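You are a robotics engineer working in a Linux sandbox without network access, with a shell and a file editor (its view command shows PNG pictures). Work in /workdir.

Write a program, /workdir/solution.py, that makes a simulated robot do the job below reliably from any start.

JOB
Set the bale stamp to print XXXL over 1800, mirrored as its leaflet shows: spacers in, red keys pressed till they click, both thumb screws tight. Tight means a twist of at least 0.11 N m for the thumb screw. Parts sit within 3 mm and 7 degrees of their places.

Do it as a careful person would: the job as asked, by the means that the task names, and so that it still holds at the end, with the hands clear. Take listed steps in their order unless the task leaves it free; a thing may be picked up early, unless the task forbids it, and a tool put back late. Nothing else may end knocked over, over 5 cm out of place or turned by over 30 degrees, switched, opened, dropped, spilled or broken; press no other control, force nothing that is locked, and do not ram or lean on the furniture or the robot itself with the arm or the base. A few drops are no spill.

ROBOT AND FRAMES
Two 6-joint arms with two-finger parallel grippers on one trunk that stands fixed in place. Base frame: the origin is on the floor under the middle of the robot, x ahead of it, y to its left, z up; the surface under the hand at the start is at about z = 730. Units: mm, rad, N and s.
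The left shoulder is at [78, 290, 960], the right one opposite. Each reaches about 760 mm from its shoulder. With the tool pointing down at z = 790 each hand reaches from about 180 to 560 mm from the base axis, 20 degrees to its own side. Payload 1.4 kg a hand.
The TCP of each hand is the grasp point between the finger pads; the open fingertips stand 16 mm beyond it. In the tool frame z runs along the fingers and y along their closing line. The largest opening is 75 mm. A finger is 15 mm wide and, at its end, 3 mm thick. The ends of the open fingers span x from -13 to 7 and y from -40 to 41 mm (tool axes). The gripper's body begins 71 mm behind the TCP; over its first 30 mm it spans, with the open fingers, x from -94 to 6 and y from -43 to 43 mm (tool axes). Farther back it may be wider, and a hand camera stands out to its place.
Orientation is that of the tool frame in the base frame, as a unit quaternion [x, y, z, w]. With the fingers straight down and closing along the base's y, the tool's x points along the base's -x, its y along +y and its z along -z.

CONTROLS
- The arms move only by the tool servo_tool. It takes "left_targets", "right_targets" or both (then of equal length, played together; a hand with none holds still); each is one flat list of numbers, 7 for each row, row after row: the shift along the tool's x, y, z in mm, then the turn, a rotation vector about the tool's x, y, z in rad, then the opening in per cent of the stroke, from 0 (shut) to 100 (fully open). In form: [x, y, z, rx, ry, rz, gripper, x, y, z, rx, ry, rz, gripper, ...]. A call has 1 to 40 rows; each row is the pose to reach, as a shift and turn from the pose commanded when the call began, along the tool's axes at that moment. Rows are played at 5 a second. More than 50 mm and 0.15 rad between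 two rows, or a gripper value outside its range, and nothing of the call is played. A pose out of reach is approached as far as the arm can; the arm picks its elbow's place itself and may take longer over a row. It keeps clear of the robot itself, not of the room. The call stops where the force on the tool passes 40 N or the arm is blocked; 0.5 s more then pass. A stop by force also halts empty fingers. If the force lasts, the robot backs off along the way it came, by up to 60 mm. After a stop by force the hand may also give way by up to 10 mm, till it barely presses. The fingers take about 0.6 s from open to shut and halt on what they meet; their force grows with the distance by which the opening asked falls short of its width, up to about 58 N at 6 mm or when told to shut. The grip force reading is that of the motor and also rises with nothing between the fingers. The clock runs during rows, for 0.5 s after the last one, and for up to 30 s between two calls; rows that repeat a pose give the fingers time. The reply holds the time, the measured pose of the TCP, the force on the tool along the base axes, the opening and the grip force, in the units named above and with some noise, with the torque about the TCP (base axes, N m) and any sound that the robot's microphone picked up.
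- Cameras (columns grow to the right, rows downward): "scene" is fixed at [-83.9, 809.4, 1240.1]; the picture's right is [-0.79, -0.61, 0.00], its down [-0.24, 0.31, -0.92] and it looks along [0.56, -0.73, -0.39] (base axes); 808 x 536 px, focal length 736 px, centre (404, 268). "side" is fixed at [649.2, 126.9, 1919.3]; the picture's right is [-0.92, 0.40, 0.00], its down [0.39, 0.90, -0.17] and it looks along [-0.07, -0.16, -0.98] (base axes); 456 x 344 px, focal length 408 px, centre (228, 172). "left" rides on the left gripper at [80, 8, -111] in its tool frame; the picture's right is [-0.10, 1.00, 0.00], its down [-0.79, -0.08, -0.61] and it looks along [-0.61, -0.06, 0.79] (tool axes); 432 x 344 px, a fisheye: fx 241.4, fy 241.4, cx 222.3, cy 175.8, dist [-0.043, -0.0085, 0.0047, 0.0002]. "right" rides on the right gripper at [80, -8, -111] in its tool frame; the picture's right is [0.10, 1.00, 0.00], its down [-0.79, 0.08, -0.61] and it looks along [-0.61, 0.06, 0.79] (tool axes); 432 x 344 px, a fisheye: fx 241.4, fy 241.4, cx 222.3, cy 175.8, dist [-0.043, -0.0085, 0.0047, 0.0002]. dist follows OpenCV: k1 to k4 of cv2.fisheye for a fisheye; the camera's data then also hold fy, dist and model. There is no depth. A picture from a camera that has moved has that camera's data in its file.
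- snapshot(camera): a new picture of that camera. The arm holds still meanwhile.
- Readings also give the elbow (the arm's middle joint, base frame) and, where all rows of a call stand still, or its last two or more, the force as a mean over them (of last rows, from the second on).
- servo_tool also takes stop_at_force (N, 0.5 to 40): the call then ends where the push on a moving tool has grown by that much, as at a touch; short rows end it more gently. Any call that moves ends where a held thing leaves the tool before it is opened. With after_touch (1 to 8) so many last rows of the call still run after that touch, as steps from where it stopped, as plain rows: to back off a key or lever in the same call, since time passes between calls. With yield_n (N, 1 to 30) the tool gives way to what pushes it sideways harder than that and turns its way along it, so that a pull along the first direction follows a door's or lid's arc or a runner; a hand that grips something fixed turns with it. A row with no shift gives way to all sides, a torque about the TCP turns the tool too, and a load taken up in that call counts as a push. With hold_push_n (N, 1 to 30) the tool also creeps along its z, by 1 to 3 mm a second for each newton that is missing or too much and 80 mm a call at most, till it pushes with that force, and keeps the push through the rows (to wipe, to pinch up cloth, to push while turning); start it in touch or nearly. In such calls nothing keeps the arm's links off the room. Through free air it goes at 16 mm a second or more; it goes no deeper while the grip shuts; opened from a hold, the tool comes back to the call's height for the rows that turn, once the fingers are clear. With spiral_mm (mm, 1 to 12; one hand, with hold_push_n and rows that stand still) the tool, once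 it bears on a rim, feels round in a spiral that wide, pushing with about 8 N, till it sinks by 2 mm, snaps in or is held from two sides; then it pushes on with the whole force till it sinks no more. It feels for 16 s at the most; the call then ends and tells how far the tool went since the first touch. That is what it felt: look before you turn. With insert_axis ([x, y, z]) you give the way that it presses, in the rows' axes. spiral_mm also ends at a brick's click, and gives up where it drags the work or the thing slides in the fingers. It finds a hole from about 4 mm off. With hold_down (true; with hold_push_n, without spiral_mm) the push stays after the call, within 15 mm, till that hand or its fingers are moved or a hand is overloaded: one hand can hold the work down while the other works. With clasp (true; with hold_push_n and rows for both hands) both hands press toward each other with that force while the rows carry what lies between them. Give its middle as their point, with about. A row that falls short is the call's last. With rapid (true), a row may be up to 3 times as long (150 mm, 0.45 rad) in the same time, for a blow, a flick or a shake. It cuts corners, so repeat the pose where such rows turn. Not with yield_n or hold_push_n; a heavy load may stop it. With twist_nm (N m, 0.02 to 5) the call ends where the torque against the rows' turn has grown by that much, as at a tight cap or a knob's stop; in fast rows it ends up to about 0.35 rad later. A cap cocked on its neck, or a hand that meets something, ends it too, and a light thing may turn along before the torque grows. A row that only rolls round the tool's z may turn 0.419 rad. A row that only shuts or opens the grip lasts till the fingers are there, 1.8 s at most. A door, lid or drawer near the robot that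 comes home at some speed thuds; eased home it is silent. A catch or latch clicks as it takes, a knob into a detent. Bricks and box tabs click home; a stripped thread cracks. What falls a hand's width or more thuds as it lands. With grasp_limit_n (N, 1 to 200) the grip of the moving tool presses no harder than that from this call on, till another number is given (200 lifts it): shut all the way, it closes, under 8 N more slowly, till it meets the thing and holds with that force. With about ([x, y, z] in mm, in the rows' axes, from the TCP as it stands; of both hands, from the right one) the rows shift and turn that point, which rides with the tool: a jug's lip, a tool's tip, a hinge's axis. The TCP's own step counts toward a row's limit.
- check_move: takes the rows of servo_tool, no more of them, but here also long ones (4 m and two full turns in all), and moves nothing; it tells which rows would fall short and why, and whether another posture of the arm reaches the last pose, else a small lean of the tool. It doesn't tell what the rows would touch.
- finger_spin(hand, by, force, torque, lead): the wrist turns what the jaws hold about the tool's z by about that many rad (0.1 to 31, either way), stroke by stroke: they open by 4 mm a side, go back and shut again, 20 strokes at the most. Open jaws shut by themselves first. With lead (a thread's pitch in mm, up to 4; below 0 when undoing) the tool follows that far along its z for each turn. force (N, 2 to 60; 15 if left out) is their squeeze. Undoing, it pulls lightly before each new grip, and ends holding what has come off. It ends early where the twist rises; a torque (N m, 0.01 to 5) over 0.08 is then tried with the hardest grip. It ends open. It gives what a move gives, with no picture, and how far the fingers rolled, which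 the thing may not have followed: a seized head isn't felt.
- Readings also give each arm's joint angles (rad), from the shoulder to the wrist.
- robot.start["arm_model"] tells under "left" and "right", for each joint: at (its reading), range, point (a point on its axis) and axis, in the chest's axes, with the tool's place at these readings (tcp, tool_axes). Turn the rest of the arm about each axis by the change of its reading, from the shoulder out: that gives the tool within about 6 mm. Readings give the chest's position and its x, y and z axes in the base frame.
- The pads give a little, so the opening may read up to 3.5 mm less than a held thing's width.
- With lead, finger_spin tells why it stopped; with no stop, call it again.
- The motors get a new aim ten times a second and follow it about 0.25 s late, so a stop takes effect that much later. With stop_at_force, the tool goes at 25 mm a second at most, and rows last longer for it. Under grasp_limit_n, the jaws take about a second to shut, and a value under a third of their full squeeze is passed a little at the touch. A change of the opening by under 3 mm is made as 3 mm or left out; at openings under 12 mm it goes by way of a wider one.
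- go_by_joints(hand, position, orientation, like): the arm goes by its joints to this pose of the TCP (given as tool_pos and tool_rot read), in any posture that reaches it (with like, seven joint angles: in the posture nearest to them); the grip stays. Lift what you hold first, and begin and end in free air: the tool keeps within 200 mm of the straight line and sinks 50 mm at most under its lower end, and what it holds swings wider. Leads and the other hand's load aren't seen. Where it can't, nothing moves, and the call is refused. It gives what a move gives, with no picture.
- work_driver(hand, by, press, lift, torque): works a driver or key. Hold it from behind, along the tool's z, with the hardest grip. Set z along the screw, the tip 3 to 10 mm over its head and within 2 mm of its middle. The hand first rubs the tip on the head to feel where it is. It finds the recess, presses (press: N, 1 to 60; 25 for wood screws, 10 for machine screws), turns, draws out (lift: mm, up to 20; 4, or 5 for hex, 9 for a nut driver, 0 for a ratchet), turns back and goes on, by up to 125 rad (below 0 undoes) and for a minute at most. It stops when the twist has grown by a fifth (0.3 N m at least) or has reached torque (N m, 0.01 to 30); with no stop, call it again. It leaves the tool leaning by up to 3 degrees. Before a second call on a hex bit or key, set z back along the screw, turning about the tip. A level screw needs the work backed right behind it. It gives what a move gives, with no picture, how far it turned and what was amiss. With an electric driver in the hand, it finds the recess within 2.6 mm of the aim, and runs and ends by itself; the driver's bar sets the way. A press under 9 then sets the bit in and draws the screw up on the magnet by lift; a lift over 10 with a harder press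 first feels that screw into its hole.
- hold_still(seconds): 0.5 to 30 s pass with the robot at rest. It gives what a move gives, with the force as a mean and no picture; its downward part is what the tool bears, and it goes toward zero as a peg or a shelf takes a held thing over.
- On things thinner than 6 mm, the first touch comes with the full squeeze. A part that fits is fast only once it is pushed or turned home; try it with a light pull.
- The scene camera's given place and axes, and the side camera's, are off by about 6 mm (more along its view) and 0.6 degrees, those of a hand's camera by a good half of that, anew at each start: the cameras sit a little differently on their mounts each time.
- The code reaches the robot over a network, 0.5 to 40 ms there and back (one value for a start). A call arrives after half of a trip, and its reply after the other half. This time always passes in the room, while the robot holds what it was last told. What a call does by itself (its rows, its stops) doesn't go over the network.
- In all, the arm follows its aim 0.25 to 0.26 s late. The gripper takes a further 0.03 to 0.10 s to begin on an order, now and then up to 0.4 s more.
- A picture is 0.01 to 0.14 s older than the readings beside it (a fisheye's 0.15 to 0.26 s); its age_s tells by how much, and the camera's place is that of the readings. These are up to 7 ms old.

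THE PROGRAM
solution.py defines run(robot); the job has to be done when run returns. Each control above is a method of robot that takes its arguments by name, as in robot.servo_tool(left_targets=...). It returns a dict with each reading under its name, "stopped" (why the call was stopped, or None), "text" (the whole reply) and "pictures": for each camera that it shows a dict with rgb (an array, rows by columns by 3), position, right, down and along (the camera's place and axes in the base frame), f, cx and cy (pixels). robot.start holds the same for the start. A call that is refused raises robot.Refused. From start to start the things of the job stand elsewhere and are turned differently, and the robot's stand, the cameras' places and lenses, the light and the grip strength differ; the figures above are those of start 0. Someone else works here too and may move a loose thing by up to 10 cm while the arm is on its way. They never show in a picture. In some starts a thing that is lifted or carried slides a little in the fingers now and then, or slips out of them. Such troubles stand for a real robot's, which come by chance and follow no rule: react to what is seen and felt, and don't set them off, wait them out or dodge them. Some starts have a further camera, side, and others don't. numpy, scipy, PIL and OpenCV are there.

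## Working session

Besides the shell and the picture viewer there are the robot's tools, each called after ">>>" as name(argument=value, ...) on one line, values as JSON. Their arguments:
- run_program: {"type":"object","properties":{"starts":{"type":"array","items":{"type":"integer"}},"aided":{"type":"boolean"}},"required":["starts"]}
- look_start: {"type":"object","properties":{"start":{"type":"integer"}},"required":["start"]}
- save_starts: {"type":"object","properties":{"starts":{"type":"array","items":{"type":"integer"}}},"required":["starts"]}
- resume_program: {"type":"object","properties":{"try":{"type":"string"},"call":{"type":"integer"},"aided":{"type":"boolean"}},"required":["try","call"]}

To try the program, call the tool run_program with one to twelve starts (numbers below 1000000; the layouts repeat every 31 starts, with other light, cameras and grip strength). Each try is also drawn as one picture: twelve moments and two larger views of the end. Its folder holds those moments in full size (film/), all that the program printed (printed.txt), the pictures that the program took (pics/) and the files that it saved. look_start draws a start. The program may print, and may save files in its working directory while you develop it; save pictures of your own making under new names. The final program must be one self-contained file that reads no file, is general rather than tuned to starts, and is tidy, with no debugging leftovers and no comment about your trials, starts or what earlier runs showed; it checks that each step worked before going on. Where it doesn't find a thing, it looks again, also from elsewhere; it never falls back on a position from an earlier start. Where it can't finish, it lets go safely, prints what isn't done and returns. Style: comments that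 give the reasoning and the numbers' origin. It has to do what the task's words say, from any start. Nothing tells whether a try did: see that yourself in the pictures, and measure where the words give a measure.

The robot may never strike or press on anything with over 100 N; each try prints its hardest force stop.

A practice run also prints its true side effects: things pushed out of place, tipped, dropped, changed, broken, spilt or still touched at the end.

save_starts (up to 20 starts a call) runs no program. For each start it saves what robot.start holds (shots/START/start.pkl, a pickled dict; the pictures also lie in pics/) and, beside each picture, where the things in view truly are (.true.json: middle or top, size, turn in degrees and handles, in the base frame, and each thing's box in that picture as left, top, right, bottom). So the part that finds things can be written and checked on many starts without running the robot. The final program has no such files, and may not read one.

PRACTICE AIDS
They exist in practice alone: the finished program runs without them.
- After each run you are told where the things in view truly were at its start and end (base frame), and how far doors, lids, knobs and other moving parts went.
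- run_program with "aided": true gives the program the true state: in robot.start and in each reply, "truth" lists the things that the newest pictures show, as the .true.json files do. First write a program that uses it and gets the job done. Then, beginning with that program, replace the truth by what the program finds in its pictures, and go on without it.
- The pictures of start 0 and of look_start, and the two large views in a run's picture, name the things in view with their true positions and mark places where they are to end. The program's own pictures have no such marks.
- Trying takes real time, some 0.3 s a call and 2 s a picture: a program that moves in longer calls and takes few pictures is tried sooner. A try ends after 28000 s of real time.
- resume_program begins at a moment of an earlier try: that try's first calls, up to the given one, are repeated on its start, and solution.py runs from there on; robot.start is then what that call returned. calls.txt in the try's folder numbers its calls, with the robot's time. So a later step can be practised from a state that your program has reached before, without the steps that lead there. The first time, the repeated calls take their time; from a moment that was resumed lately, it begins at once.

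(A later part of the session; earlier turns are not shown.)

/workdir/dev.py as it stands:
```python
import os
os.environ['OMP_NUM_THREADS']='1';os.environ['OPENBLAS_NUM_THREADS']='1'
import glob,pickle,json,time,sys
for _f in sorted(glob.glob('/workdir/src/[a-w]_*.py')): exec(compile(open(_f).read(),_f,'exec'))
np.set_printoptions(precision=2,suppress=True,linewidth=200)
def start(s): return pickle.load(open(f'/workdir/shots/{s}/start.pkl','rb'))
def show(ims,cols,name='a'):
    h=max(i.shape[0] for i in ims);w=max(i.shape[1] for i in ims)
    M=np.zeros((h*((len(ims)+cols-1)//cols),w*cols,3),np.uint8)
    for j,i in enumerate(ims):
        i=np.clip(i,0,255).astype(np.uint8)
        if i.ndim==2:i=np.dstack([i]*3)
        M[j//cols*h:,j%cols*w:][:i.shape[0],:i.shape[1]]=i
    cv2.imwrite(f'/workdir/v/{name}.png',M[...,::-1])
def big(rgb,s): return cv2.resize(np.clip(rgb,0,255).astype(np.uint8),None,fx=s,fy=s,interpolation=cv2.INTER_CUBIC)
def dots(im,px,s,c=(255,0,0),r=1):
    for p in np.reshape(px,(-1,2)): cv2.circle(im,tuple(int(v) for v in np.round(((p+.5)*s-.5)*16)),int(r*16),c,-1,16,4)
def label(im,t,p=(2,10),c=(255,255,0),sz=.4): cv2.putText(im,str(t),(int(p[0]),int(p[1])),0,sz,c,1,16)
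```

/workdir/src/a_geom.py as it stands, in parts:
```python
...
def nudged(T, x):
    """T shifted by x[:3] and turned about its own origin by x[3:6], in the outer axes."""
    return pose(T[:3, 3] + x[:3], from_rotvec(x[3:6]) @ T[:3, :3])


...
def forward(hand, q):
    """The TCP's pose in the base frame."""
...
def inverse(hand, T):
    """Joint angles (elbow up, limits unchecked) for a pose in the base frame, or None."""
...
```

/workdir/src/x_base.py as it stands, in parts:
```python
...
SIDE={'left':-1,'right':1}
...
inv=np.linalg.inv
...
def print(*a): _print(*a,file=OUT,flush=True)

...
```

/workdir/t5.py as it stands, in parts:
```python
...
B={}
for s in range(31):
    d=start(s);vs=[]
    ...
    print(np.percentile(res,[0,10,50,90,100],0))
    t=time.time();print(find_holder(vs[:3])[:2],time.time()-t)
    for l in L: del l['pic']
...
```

View /workdir/v/a.png

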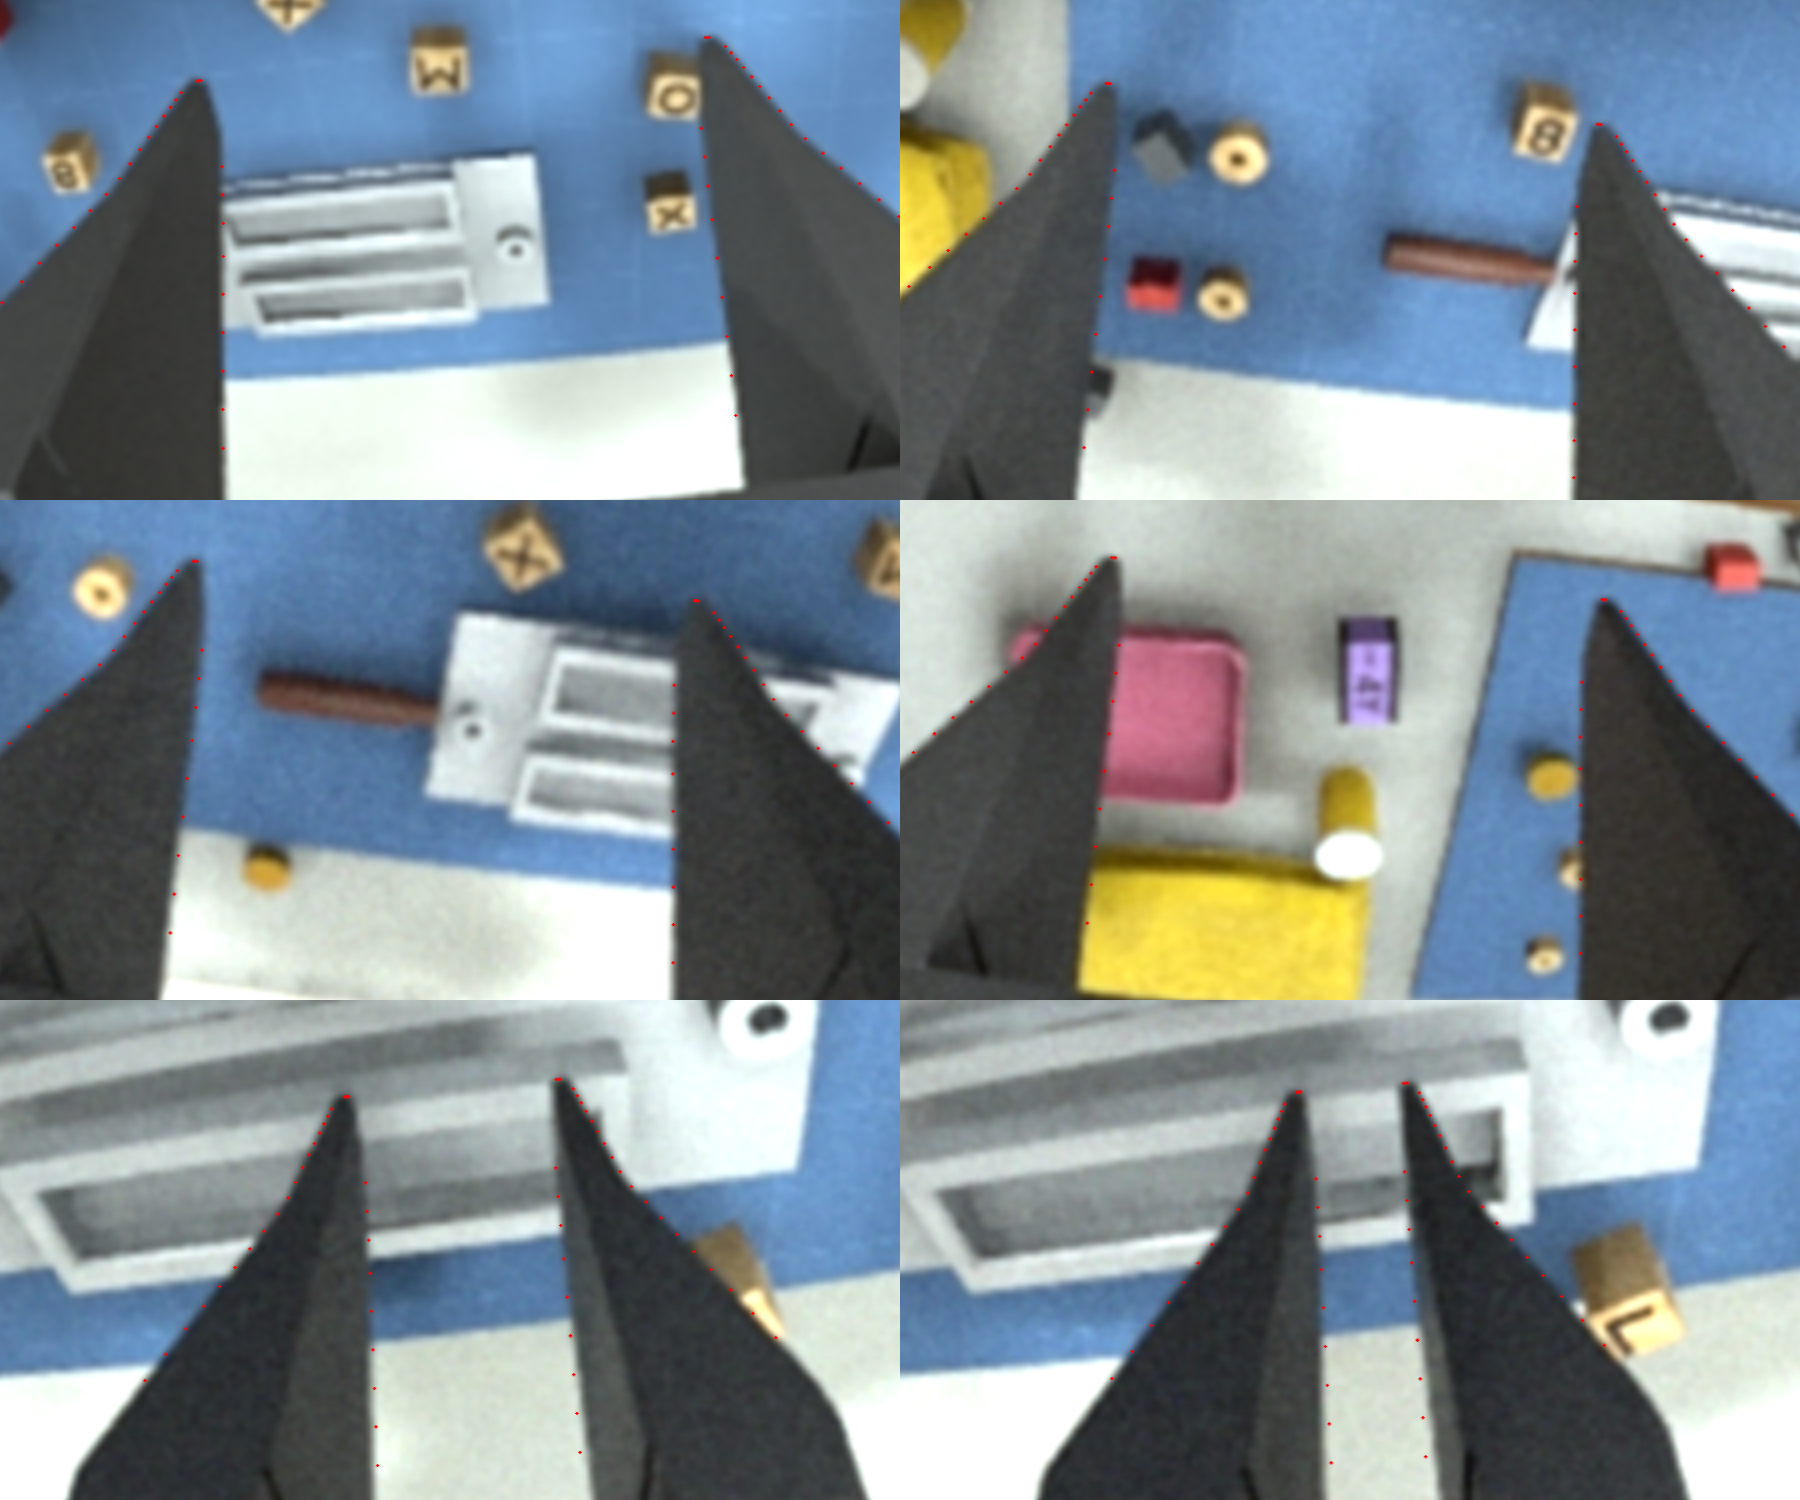

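```bash
cd /workdir; sed -i 's/^for s in range(31):/for s in range(1):/; s/print(find_holder(vs\[:3\])\[:2\],/print(find_holder(vs[::8]),/' t5.py; python3 t5.py
cat > t6.py <<'E'
from dev import *
from scipy.optimize import least_squares
np.set_printoptions(precision=1)
for s in (20,22):
  L=pickle.load(open(f'cal{s}.pkl','rb'))
  for h in SIDE:
    D=[l for l in L if l['cam']==h]
    Q=[inverse(h,l['C0']@inv(MOUNT[h])) for l in D]
    def model(x,q):
        return forward(h,q+x[:6])@nudged(MOUNT[h],x[6:12])
    def E(x): return np.array([gap(model(x,q)@inv(MOUNT[h]),l['C']@inv(MOUNT[h]))*[1,1,1,200,200,200] for q,l in zip(Q,D)])
    r=least_squares(lambda x:np.r_[E(x).ravel(),x[6:9]/3,x[9:12]/.005],np.zeros(12),loss='cauchy')
    print(s,h,r.x[:6]*1000,r.x[6:9],r.x[9:]*1000,np.median(abs(E(r.x)),0).round(2).tolist())
    if s==22:
      for q,l in zip(Q,D):
        q2=inverse(h,l['C']@inv(nudged(MOUNT[h],r.x[6:12])))
        if q2 is not None and h=='right':print(l['pat'],q.round(2).tolist(),(q2-q-r.x[:6])*1000)
E
python3 t6.py
```

```text
0 [485.  55.] -90 0.67 | 1.3157010078430176
[[-4.32 -8.33 -1.94  0.08  0.    0.28  3.02  0.04  0.05]
 [-1.26 -0.71 -0.2   0.47  0.16  0.35  6.13  0.05  0.05]
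 [-0.63 -0.08 -0.04  0.64  0.85  0.47 14.72  0.06  0.06]
 [ 0.    0.31  0.21  0.74  0.9   1.01 27.95  0.09  0.09]
 [ 4.31 10.4   3.29  0.83  0.91  4.55 56.5   0.11  0.09]]
[[ 1. -0.  0.  0.]
 [ 0.  1.  0. 60.]
 [ 0.  0.  1.  0.]
 [ 0.  0.  0.  1.]] 1.0277330875396729
[[ -5.98  -5.97 -10.81   0.07   0.     0.28   2.6    0.06   0.06]
 [ -1.85  -1.06  -0.39   0.3    0.32   0.36   5.17   0.07   0.08]
 [ -0.61  -0.23   0.     0.44   0.75   0.65  14.6    0.09   0.09]
 [  0.05   2.77   0.36   0.61   0.9    1.26  31.99   0.11   0.1 ]
 [  4.46  11.13   6.15   0.74   0.91   3.25  63.86   0.13   0.11]]
[[ 1. -0.  0.  0.]
 [ 0.  1.  0. 60.]
 [ 0.  0.  1.  0.]
 [ 0.  0.  0.  1.]] 1.3209495544433594
20 left [  0.2 -21.6  48.9 -52.1   5.5  91.2] [-2.7  0.6  0.9] [ 4.3 -1.4 -0.2] [1.15, 1.33, 0.77, 0.54, 0.66, 0.42]
20 right [-16.2  -8.8  41.4 -44.5 -37.   16.1] [ 3.   1.8 -8.9] [ 0.8 -1.6 -0.5] [1.06, 0.63, 1.5, 0.64, 0.44, 0.26]
22 left [-13.2 -32.8  60.6 -63.4 -47.3 -11.6] [-1.2 -1.1  0.3] [ -1.2 -10.9   0.3] [2.09, 1.26, 1.86, 0.52, 0.45, 0.32]
22 right [-11.1  42.5 -35.8  58.1   2.4  21.1] [ -2.   -3.9 -13. ] [-1.2  2.2  0.5] [0.92, 4.34, 1.61, 0.75, 0.51, 0.23]
0 [0.21, 1.02, 0.85, 1.26, 1.6, 1.07] [  13.6   59.9 -129.5   69.8   -5.2   13.5]
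1 [0.96, 0.4, 1.68, 0.76, 1.85, 0.88] [ -5.8  -6.2  31.3 -24.8  -0.2 -10.1]
2 [0.72, 0.79, 1.15, 1.3, 1.6, -0.88] [-17.8 -16.2  18.   -6.3   2.3 -17.4]
3 [0.27, 0.6, 1.76, 0.94, 1.52, 0.43] [ 9.2 -7.8 -1.8 -3.8  3.4 13.2]
0 [0.88, 0.42, 1.77, 1.02, 1.63, -0.85] [-30.  -27.1  42.2 -21.9   0.6 -31.5]
1 [0.8, 0.91, 1.13, 0.83, 1.63, 0.34] [ 13.4  42.9 -59.   21.5  15.4   2.2]
2 [0.33, 0.55, 1.64, 0.88, 1.75, 0.01] [-0.4 -0.4 -2.7  1.7 -2.7  2.6]
3 [0.81, 1.0, 0.74, 1.32, 1.24, -0.91] [-10.2 -16.   24.4   5.4   4.1 -13.1]
0 [0.61, 0.96, 0.86, 1.18, 1.58, 0.11] [ -4.4   6.2 -15.7  15.4  -2.2  -3.4]
1 [0.77, 0.42, 1.66, 0.88, 1.37, -0.15] [ -9.8 -18.8  38.9 -13.9   4.5 -11.5]
2 [0.88, 0.8, 1.3, 0.93, 1.49, -0.87] [-19.5 -19.4  35.  -10.5  -1.1 -19.4]
3 [0.39, 0.63, 1.51, 0.66, 1.75, 0.34] [  3.5   8.1 -12.5   4.2  -4.4   3.8]
0 [0.06, 0.79, 1.11, 1.22, 1.38, -1.55] [  1.5  23.7 -57.   33.2   1.1   3.2]
1 [0.55, 0.68, 1.37, 1.01, 1.46, 1.29] [  8.8  10.2 -19.5  14.4   7.1   6.6]
2 [0.15, 0.2, 2.23, 0.72, 1.42, 0.41] [-44.1  17.3 -19.   22.3 -20.  -53.1]
3 [1.02, 0.52, 1.65, 0.56, 1.61, -0.07] [-12.3 -22.8  54.2 -29.2  -4.5 -19.2]
0 [-0.04, 0.28, 1.93, 0.71, 1.28, -0.79] [10.3  5.  -0.6 -2.9 -1.8 11.9]
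1 [0.84, 0.55, 1.59, 0.95, 1.61, 0.57] [ -5.4 -14.2  28.9 -17.2   8.   -4.5]
2 [0.62, 0.99, 0.76, 1.37, 1.69, 0.26] [ -0.2  22.2 -47.5  31.8   2.9   0.4]
3 [0.03, 0.37, 1.86, 0.78, 1.57, -0.03] [13.8 -7.1  8.4 -9.8 -2.7 16.3]
0 [0.32, 0.57, 1.48, 1.13, 1.51, 0.09] [  7.7   2.5 -14.7  10.    2.7   7.4]
1 [0.77, 0.23, 1.93, 0.7, 1.7, 0.73] [ -5.8  -3.3  24.8 -20.   -0.6  -6.8]
2 [0.66, 0.86, 0.93, 1.0, 1.65, 0.64] [  0.6  14.3 -25.5  18.5  -4.3  -4.7]
3 [0.15, 0.39, 1.85, 0.85, 1.36, -0.89] [-1.2 -3.4  5.5 -3.2 -2.4 -2.1]
0 [0.64, 0.49, 1.67, 0.94, 1.62, 1.53] [-4.5  5.6 -3.5 -7.7 -0.1 -4.6]
1 [0.53, 0.4, 1.9, 0.74, 1.61, 0.66] [ 1.4 -1.2  8.  -9.8  4.4  4.1]
2 [0.45, 0.21, 1.93, 0.76, 1.63, 0.09] [ -0.9  -1.2  15.5 -14.2  -1.5  -0.4]
3 [0.08, 0.82, 1.26, 0.87, 1.63, 0.2] [ 15.   14.  -37.1  23.9  -1.8  16.5]
0 [0.62, 0.53, 1.61, 1.07, 1.43, -0.3] [-7.7 -6.3  6.1  5.2  7.2 -7.1]
1 [0.17, 0.51, 1.82, 0.68, 1.33, -0.74] [ 63.2  10.1 -15.6 -10.8   0.6  64.4]
2 [0.49, 0.39, 1.83, 1.13, 1.59, 0.8] [ 83.7  40.6 -61.2  11.3  -1.2  93. ]
3 [0.47, 0.26, 1.9, 1.0, 1.64, 0.93] [ -2.5   1.9  13.3 -23.9  -1.   -0.5]
```

```bash
cd /workdir && ls -la . src v 2>/dev/null | head -100 && wc -l src/*.py && cat src/a_geom.py
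```

```text
.:
total 588
drwxr-xr-x  8 agent agent   4096 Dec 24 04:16 .
drwxr-xr-x 22 root  root    4096 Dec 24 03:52 ..
-rw-r--r--  1 agent agent 246047 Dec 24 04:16 cal20.pkl
-rw-r--r--  1 agent agent 246027 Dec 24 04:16 cal22.pkl
-rw-r--r--  1 agent agent   1113 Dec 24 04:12 dev.py
-rw-r--r--  1 agent agent   2594 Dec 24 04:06 fit0.pkl
-rw-r--r--  1 agent agent   6219 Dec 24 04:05 fit0.py
-rw-r--r--  1 agent agent    779 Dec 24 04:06 fit1.py
-rw-r--r--  1 agent agent   1046 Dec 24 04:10 fit2.py
-rw-r--r--  1 agent agent   1001 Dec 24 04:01 kin0.py
-rw-r--r--  1 agent agent    695 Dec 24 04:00 mont.py
-rw-r--r--  1 agent agent      0 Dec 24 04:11 out.txt
drwxr-xr-x  2 agent agent   4096 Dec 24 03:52 pics
drwxr-xr-x  9 agent agent   4096 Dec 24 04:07 runs
drwxr-xr-x 42 agent agent   4096 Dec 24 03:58 shots
-rw-r--r--  1 agent agent   5115 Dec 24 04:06 solution.py
drwxr-xr-x  2 agent agent   4096 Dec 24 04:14 src
drwxr-xr-x  3 agent agent   4096 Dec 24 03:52 start0
-rw-r--r--  1 agent agent    468 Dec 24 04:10 t1.py
-rw-r--r--  1 agent agent   1138 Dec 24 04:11 t2.py
-rw-r--r--  1 agent agent   2507 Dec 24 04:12 t3.py
-rw-r--r--  1 agent agent    593 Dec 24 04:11 t4.py
-rw-r--r--  1 agent agent   1450 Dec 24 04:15 t5.py
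-rw-r--r--  1 agent agent    851 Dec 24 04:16 t6.py
-rw-r--r--  1 agent agent    281 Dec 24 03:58 tr.py
drwxr-xr-x  2 agent agent   4096 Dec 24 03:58 v

src:
total 52
drwxr-xr-x 2 agent agent 4096 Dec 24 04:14 .
drwxr-xr-x 8 agent agent 4096 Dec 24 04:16 ..
-rw-r--r-- 1 agent agent 5514 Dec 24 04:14 a_geom.py
-rw-r--r-- 1 agent agent 7738 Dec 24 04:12 b_view.py
-rw-r--r-- 1 agent agent 1483 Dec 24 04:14 c_hand.py
-rw-r--r-- 1 agent agent 7791 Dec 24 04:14 d_bench.py
-rw-r--r-- 1 agent agent 1152 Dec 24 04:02 x2.py
-rw-r--r-- 1 agent agent  941 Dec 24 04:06 x3.py
-rw-r--r-- 1 agent agent 4183 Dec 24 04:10 x_base.py

v:
total 15348
drwxr-xr-x 2 agent agent    4096 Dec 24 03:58 .
drwxr-xr-x 8 agent agent    4096 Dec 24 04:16 ..
-rw-r--r-- 1 agent agent 2691470 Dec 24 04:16 a.png
-rw-r--r-- 1 agent agent 1073904 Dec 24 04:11 b.png
-rw-r--r-- 1 agent agent 4622305 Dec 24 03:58 m0.png
-rw-r--r-- 1 agent agent 4497824 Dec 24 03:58 m1.png
-rw-r--r-- 1 agent agent 2808662 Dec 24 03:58 m2.png
  163 src/a_geom.py
  156 src/b_view.py
   32 src/c_hand.py
  157 src/d_bench.py
   22 src/x2.py
   17 src/x3.py
   84 src/x_base.py
  631 total
import itertools

import cv2
import numpy as np
from scipy.spatial.transform import Rotation

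# ======================================================================================
# Geometry. A pose is a 4 x 4 matrix; lengths are in mm and angles in rad.
# ======================================================================================

DEG = np.pi / 180
UP = np.array([0.0, 0.0, 1.0])
inv = np.linalg.inv
norm = np.linalg.norm


def rx(a):
    c, s = np.cos(a), np.sin(a)
    return np.array([[1, 0, 0], [0, c, -s], [0, s, c]])


def ry(a):
    c, s = np.cos(a), np.sin(a)
    return np.array([[c, 0, s], [0, 1, 0], [-s, 0, c]])


def rz(a):
    c, s = np.cos(a), np.sin(a)
    return np.array([[c, -s, 0], [s, c, 0], [0, 0, 1]])


def from_rotvec(v):
    return cv2.Rodrigues(np.asarray(v, float))[0]


def to_rotvec(R):
    return Rotation.from_matrix(R[:3, :3]).as_rotvec()


def pose(position=(0, 0, 0), R=None):
    T = np.eye(4)
    T[:3, 3] = position
    if R is not None:
        T[:3, :3] = R
    return T


def apply(T, points):
    return np.asarray(points, float) @ T[:3, :3].T + T[:3, 3]


def shifted(T, by):
    return pose(T[:3, 3] + by, T[:3, :3])


def nudged(T, x):
    """T shifted by x[:3] and turned about its own origin by x[3:6], in the outer axes."""
    return pose(T[:3, 3] + x[:3], from_rotvec(x[3:6]) @ T[:3, :3])


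def slid(T, x):
    """T moved over a level surface: shifted by x[:2] and turned about the vertical by x[2]."""
    return pose(T[:3, 3] + [x[0], x[1], 0], rz(x[2]) @ T[:3, :3])


def gap(A, B):
    """The six numbers x for which nudged(A, x) is B."""
    return np.r_[B[:3, 3] - A[:3, 3], to_rotvec(B[:3, :3] @ A[:3, :3].T)]


def unit(v):
    return v / (norm(v, axis=-1, keepdims=True) + 1e-12)


CORNERS = np.array(list(itertools.product((-0.5, 0.5), repeat=3)))


def ray_box(origin, rays, T, size):
    """How many ray lengths from the origin each ray enters the box; infinity for a miss."""
    o = apply(inv(T), origin)
    d = rays @ T[:3, :3] + 1e-12
    a, b = (-0.5 * np.asarray(size) - o) / d, (0.5 * np.asarray(size) - o) / d
    near, far = np.minimum(a, b).max(-1), np.maximum(a, b).min(-1)
    return np.where((near < far) & (near > 0), near, np.inf)


def box_distance(points, T, size):
    """Signed distance of points from a box (negative inside it)."""
    d = np.abs((points - T[:3, 3]) @ T[:3, :3]) - 0.5 * np.asarray(size)
    return norm(np.maximum(d, 0), axis=-1) + np.minimum(d.max(-1), 0)


def solve(residual, sigma, x=None, steps=4, robust=True, probe=1e-3):
    """Gauss-Newton for residuals given in standard deviations, under a prior of 0 +- sigma.

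    With robust, Cauchy weights keep wrong matches from pulling. Slopes are taken over
    probe * sigma. Returns x and its covariance.
    """
    sigma = np.asarray(sigma, float)
    x = np.zeros(len(sigma)) if x is None else np.array(x, float)
    for _ in range(steps):
        r = residual(x)
        J = np.stack([residual(x + d) - r for d in np.diag(sigma * probe)], 1) / probe
        w = 1 / (1 + (r / 1.5) ** 2) if robust else np.ones(len(r))
        information = J.T @ (J * w[:, None]) + np.eye(len(x))
        x = x - sigma * np.linalg.solve(information, J.T @ (w * r) + x / sigma)
    return x, inv(information) * np.outer(sigma, sigma)


# ======================================================================================
# Arm kinematics. The lengths and ranges are those of robot.start["arm_model"], which has
# a dummy third joint; the six real joints have a closed-form inverse.
# ======================================================================================

SIDE = {"left": -1, "right": 1}
ARM_ROOT = {"left": np.array([60.0, 300.0, 960.0]), "right": np.array([60.0, -300.0, 960.0])}
SHOULDER_OUT, UPPER_ARM, WRIST_LINK = 20.0, 264.0, 74.0
FOREARM = np.array([-60.0, 0.0, 245.0])
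WRIST_TO_TCP = np.array([44.0, 0.0, 166.3])
JOINT_LOW = np.array([-2.583, -1.536, 0.035, -1.536, 0.035, -2.059])
JOINT_HIGH = np.array([3.019, 2.059, 3.054, 1.536, 3.107, 2.059])
ELBOW_STRAIGHT = np.arctan2(-FOREARM[0], FOREARM[2])


def forward(hand, q):
    """The TCP's pose in the base frame."""
    s = SIDE[hand]
    R = rz(s * q[0])
    p = ARM_ROOT[hand] + R[:, 0] * SHOULDER_OUT
    R = R @ ry(q[1])
    p = p + R[:, 2] * UPPER_ARM
    R = R @ ry(q[2])
    p = p + R @ FOREARM
    R = R @ ry(q[3])
    p = p + R[:, 2] * WRIST_LINK
    R = R @ rx(s * (q[4] - np.pi / 2)) @ rz(s * q[5])
    return pose(p + R @ WRIST_TO_TCP, R)


def inverse(hand, T):
    """Joint angles (elbow up, limits unchecked) for a pose in the base frame, or None."""
    s = SIDE[hand]
    wrist = T[:3, 3] - T[:3, :3] @ WRIST_TO_TCP - ARM_ROOT[hand]
    swing = np.arctan2(wrist[1], wrist[0])
    M = rz(-swing) @ T[:3, :3]
    pitch = np.arctan2(M[0, 2], M[2, 2]) % (2 * np.pi)
    M = ry(-pitch) @ M
    lean = np.arctan2(-M[1, 2], M[2, 2])
    M = rx(-lean) @ M
    roll = np.arctan2(M[1, 0], M[0, 0])
    out = np.hypot(wrist[0], wrist[1]) - SHOULDER_OUT - WRIST_LINK * np.sin(pitch)
    up = wrist[2] - WRIST_LINK * np.cos(pitch)
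    fore = norm(FOREARM)
    cosine = (out**2 + up**2 - UPPER_ARM**2 - fore**2) / (2 * UPPER_ARM * fore)
    if abs(cosine) > 1:
        return None
    bend = np.arccos(cosine)
    shoulder = np.arctan2(out, up) - np.arctan2(fore * np.sin(bend), UPPER_ARM + fore * cosine)
    elbow = bend + ELBOW_STRAIGHT
    return np.array([s * swing, shoulder, elbow, pitch - shoulder - elbow,
                     np.pi / 2 + s * lean, s * roll])
```

```bash
cd /workdir && cat src/b_view.py src/c_hand.py
```

```text
# ======================================================================================
# Pictures
# ======================================================================================

BOARD_COLOUR = np.array([66.0, 94.0, 126.0], np.float32)  # the board's blue in neutral light


def blurred(image, sigma):
    return cv2.GaussianBlur(image, (0, 0), sigma)


def grown(mask, pixels):
    """The mask dilated by so many pixels, or eroded for a negative number."""
    disc = cv2.getStructuringElement(cv2.MORPH_ELLIPSE, (2 * abs(pixels) + 1,) * 2)
    return (cv2.dilate if pixels > 0 else cv2.erode)(mask.astype(np.uint8), disc) > 0


def sample(image, pixels, order=cv2.INTER_LINEAR):
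    """The image's values at an array (..., 2) of pixel places; 0 outside it."""
    shape = pixels.shape[:-1] + image.shape[2:]
    flat = pixels.reshape(-1, 2).astype(np.float32)
    count = len(flat)
    # cv2.remap takes maps of under 32767 a side, so the places are folded into rows.
    folded = np.vstack([flat, np.zeros((256 - count % 256, 2), np.float32)]).reshape(-1, 256, 2)
    values = cv2.remap(image.astype(np.float32, copy=False), folded, None, order)
    return values.reshape((-1,) + image.shape[2:])[:count].reshape(shape)


class View:
    """A picture, its lens, and the camera's pose C (x right, y down, z along the view)."""

    def __init__(self, picture):
        u, _, v = np.linalg.svd(np.c_[picture["right"], picture["down"], picture["along"]])
        self.C = pose(picture["position"], u @ v)
        self.focal = np.array([picture["f"], picture.get("fy", picture["f"])])
        self.centre = np.array([picture["cx"], picture["cy"]])
        self.angles = np.linspace(0, 1.5, 600)
        if picture.get("model") == "fisheye":
            self.radii = self.angles * np.polyval([*picture["dist"][::-1], 1], self.angles**2)
        else:
            self.radii = np.tan(self.angles)
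        # Every camera has its own cast and exposure. The board is the one large blue thing
        # (its blue is over 1.4 times its red), so it serves as the colour card.
        rgb = np.asarray(picture["rgb"], np.float32)
        soft = blurred(rgb, 1.0)
        board = grown((soft[..., 2] > 1.28 * soft[..., 0]) & (soft[..., 2] > 45), -3)
        if board.sum() > 300:
            rgb = rgb * (BOARD_COLOUR / np.median(rgb[board], 0))
        self.rgb = blurred(rgb, 0.6)
        self.grey = self.rgb.mean(2)
        self.blueness = self.rgb[..., 2] - self.rgb[..., 0]
        self.blue = blurred(self.rgb[..., 2] - 1.5 * self.rgb[..., 0], 0.7) > 0
        # A fisheye leaves the picture's corners black.
        self.free = ~grown(grown(soft.max(2) < 9, -3), 7)
        self.free[[0, 1, -2, -1]] = self.free[:, [0, 1, -2, -1]] = False

    def project(self, points, C=None):
        C = self.C if C is None else C
        c = (points - C[:3, 3]) @ C[:3, :3]
        aside = np.hypot(c[..., 0], c[..., 1]) + 1e-9
        radius = np.interp(np.arctan2(aside, c[..., 2]), self.angles, self.radii)
        return self.centre + self.focal * c[..., :2] * (radius / aside)[..., None]

    def rays(self, pixels):
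        xy = (np.asarray(pixels, float) - self.centre) / self.focal
        radius = norm(xy, axis=-1, keepdims=True) + 1e-9
        angle = np.interp(radius, self.radii, self.angles)
        return np.concatenate([xy / radius * np.sin(angle), np.cos(angle)], -1) @ self.C[:3, :3].T

    def on_level(self, pixels, z):
        """Where the pixels' rays meet the level z."""
        rays, eye = self.rays(pixels), self.C[:3, 3]
        return eye + rays * ((z - eye[2]) / np.minimum(rays[..., 2:], -1e-3))

    def outline(self, points, C=None):
        """Mask of the convex hull of the points' pixels."""
        hull = cv2.convexHull(np.round(self.project(points, C) * 16).astype(np.int32))
        return cv2.fillConvexPoly(np.zeros(self.free.shape, np.uint8), hull, 1, shift=4) > 0

    def sees(self, points, boxes=()):
        """Which points lie in the free part of the picture with none of the boxes in front."""
        seen = sample(self.free, self.project(points), cv2.INTER_NEAREST) > 0
        eye = self.C[:3, 3]
        for T, size in boxes:
            seen &= ray_box(eye, points - eye, T, np.asarray(size) - 0.3) > 1
        return seen


def cut(corners, piece, closed=True, trim=0.0):
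    """A polyline as an array (n, 2, 3) of straight pieces about so long, less trim at corners."""
    corners = np.asarray(corners, float)
    pieces = []
    for a, b in zip(corners, np.roll(corners, -1, 0) if closed else corners[1:]):
        along = unit(b - a) * trim
        points = np.linspace(a + along, b - along, max(1, round(norm(b - a) / piece)) + 1)
        pieces.append(np.stack([points[:-1], points[1:]], 1))
    return np.vstack(pieces)


def rectangle(x0, x1, y0, y1, z):
    return [(x0, y0, z), (x1, y0, z), (x1, y1, z), (x0, y1, z)]


def circle(centre, radius, count):
    a = np.arange(count) * 2 * np.pi / count
    return np.asarray(centre, float) + radius * np.c_[np.cos(a), np.sin(a), 0 * a]


class Matches:
    """Where pieces of model edges really lie in a picture, sought across their projections.

    The image is averaged along each piece, which lifts faint lines out of the grain. kind is
    "line" (a bright line), "step" (any step) or "inside" (the image is higher on the left of
    the piece, which is the inside of an anticlockwise outline). full is the response that
    earns a match its full weight, and noise its standard error in pixels.
    """

    def __init__(self, view, pieces, image, kind, reach, full, noise, usable=True, C=None):
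        self.view = view
        along = np.linspace(0.05, 0.95, 7)[None, :, None]
        pixels = view.project(pieces[:, :1] * (1 - along) + pieces[:, 1:] * along, C)
        tangent = unit(pixels[:, -1] - pixels[:, 0])
        normal = np.c_[tangent[:, 1], -tangent[:, 0]]
        offsets = np.arange(-np.ceil(reach) - 1.5, np.ceil(reach) + 1.6, 0.5)
        places = pixels[:, None] + normal[:, None, None] * offsets[None, :, None, None]
        profile = sample(image, places, cv2.INTER_CUBIC).mean(2)
        response = profile[:, 1:-1] if kind == "line" else profile[:, 2:] - profile[:, :-2]
        if kind == "step":
            response = np.abs(response) if response.ndim == 2 else norm(response, axis=2)
        before, middle, after = response[:, :-2], response[:, 1:-1], response[:, 2:]
        offsets = offsets[2:-2]
        peaks = middle * ((middle >= before) & (middle > after))
        best = (np.arange(len(pieces)), np.argmax(peaks * np.exp(-(offsets / reach) ** 2), 1))
        bend = np.minimum(before[best] - 2 * middle[best] + after[best], -1e-6)
        offset = offsets[best[1]] + 0.25 * np.clip((before[best] - after[best]) / bend, -1, 1)
        weight = np.clip(1.25 * peaks[best] / full - 0.25, 0, 1) * usable
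        self.sought = np.sum(np.ones(len(pieces)) * usable)
        self.kept = weight > 0
        self.points = pieces.mean(1)[self.kept]
        self.normal, self.weight = normal[self.kept], weight[self.kept]
        self.found = pixels[self.kept, 3] + self.normal * offset[self.kept, None]
        # A wide search has yet to converge, so its matches count as that much rougher.
        self.noise = max(noise, reach / 5)

    def errors(self, C):
        """Pixel errors with the camera at C in the frame that the pieces were given in."""
        return ((self.view.project(self.points, C) - self.found) * self.normal).sum(1)

    def residual(self, C):
        return self.errors(C) * self.weight / self.noise

    def support(self, C, within=0.7):
        """The summed weight of the matches that agree with C."""
        return self.weight[np.abs(self.errors(C)) < within].sum()


# ======================================================================================
# The gripper as its own camera sees it. Figures are in the tool frame; the finger's profile
# was triangulated from hand pictures at several openings.
# ======================================================================================

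STROKE = 75.0
MOUNT = {hand: pose([80.5, -7.9 * s, -110.4],
                    rz(-(90 + 5.62 * s) * DEG) @ rx(37.72 * DEG) @ rz(np.pi))
         for hand, s in SIDE.items()}
TIP_Z, FINGER_FRONT = 16.5, 7.0
# Columns: z, the back edge's x, the inner and the outer face's y beyond half the opening.
FINGER = np.array([(TIP_Z, -5.0, 0.0, 2.4), (5.0, -14.0, 0.0, 4.5), (-10.0, -25.0, 0.0, 7.1),
                   (-25.0, -34.0, 0.0, 13.2), (-42.0, -52.0, 0.0, 20.3), (-54.0, -94.0, 0.0, 25.0)])


def finger_section(row, opening, side):
    z, back, inner, outer = row
    return np.array([(x, side * (opening / 2 + y), z)
                     for x in (FINGER_FRONT, back) for y in (inner, outer)])


def gripper_mask(view, mount, opening):
    """The pixels that the hand's own fingers and body cover."""
    mask = view.outline(CORNERS * [101, 124, 60] + [-43.5, 0, -88], mount)
    for side in (-1, 1):
        sections = [finger_section(row, opening, side) for row in FINGER]
        sections.append(sections[-1] - 12 * UP)
        for pair in zip(sections, sections[1:]):
            mask |= view.outline(np.vstack(pair), mount)
    return mask
```

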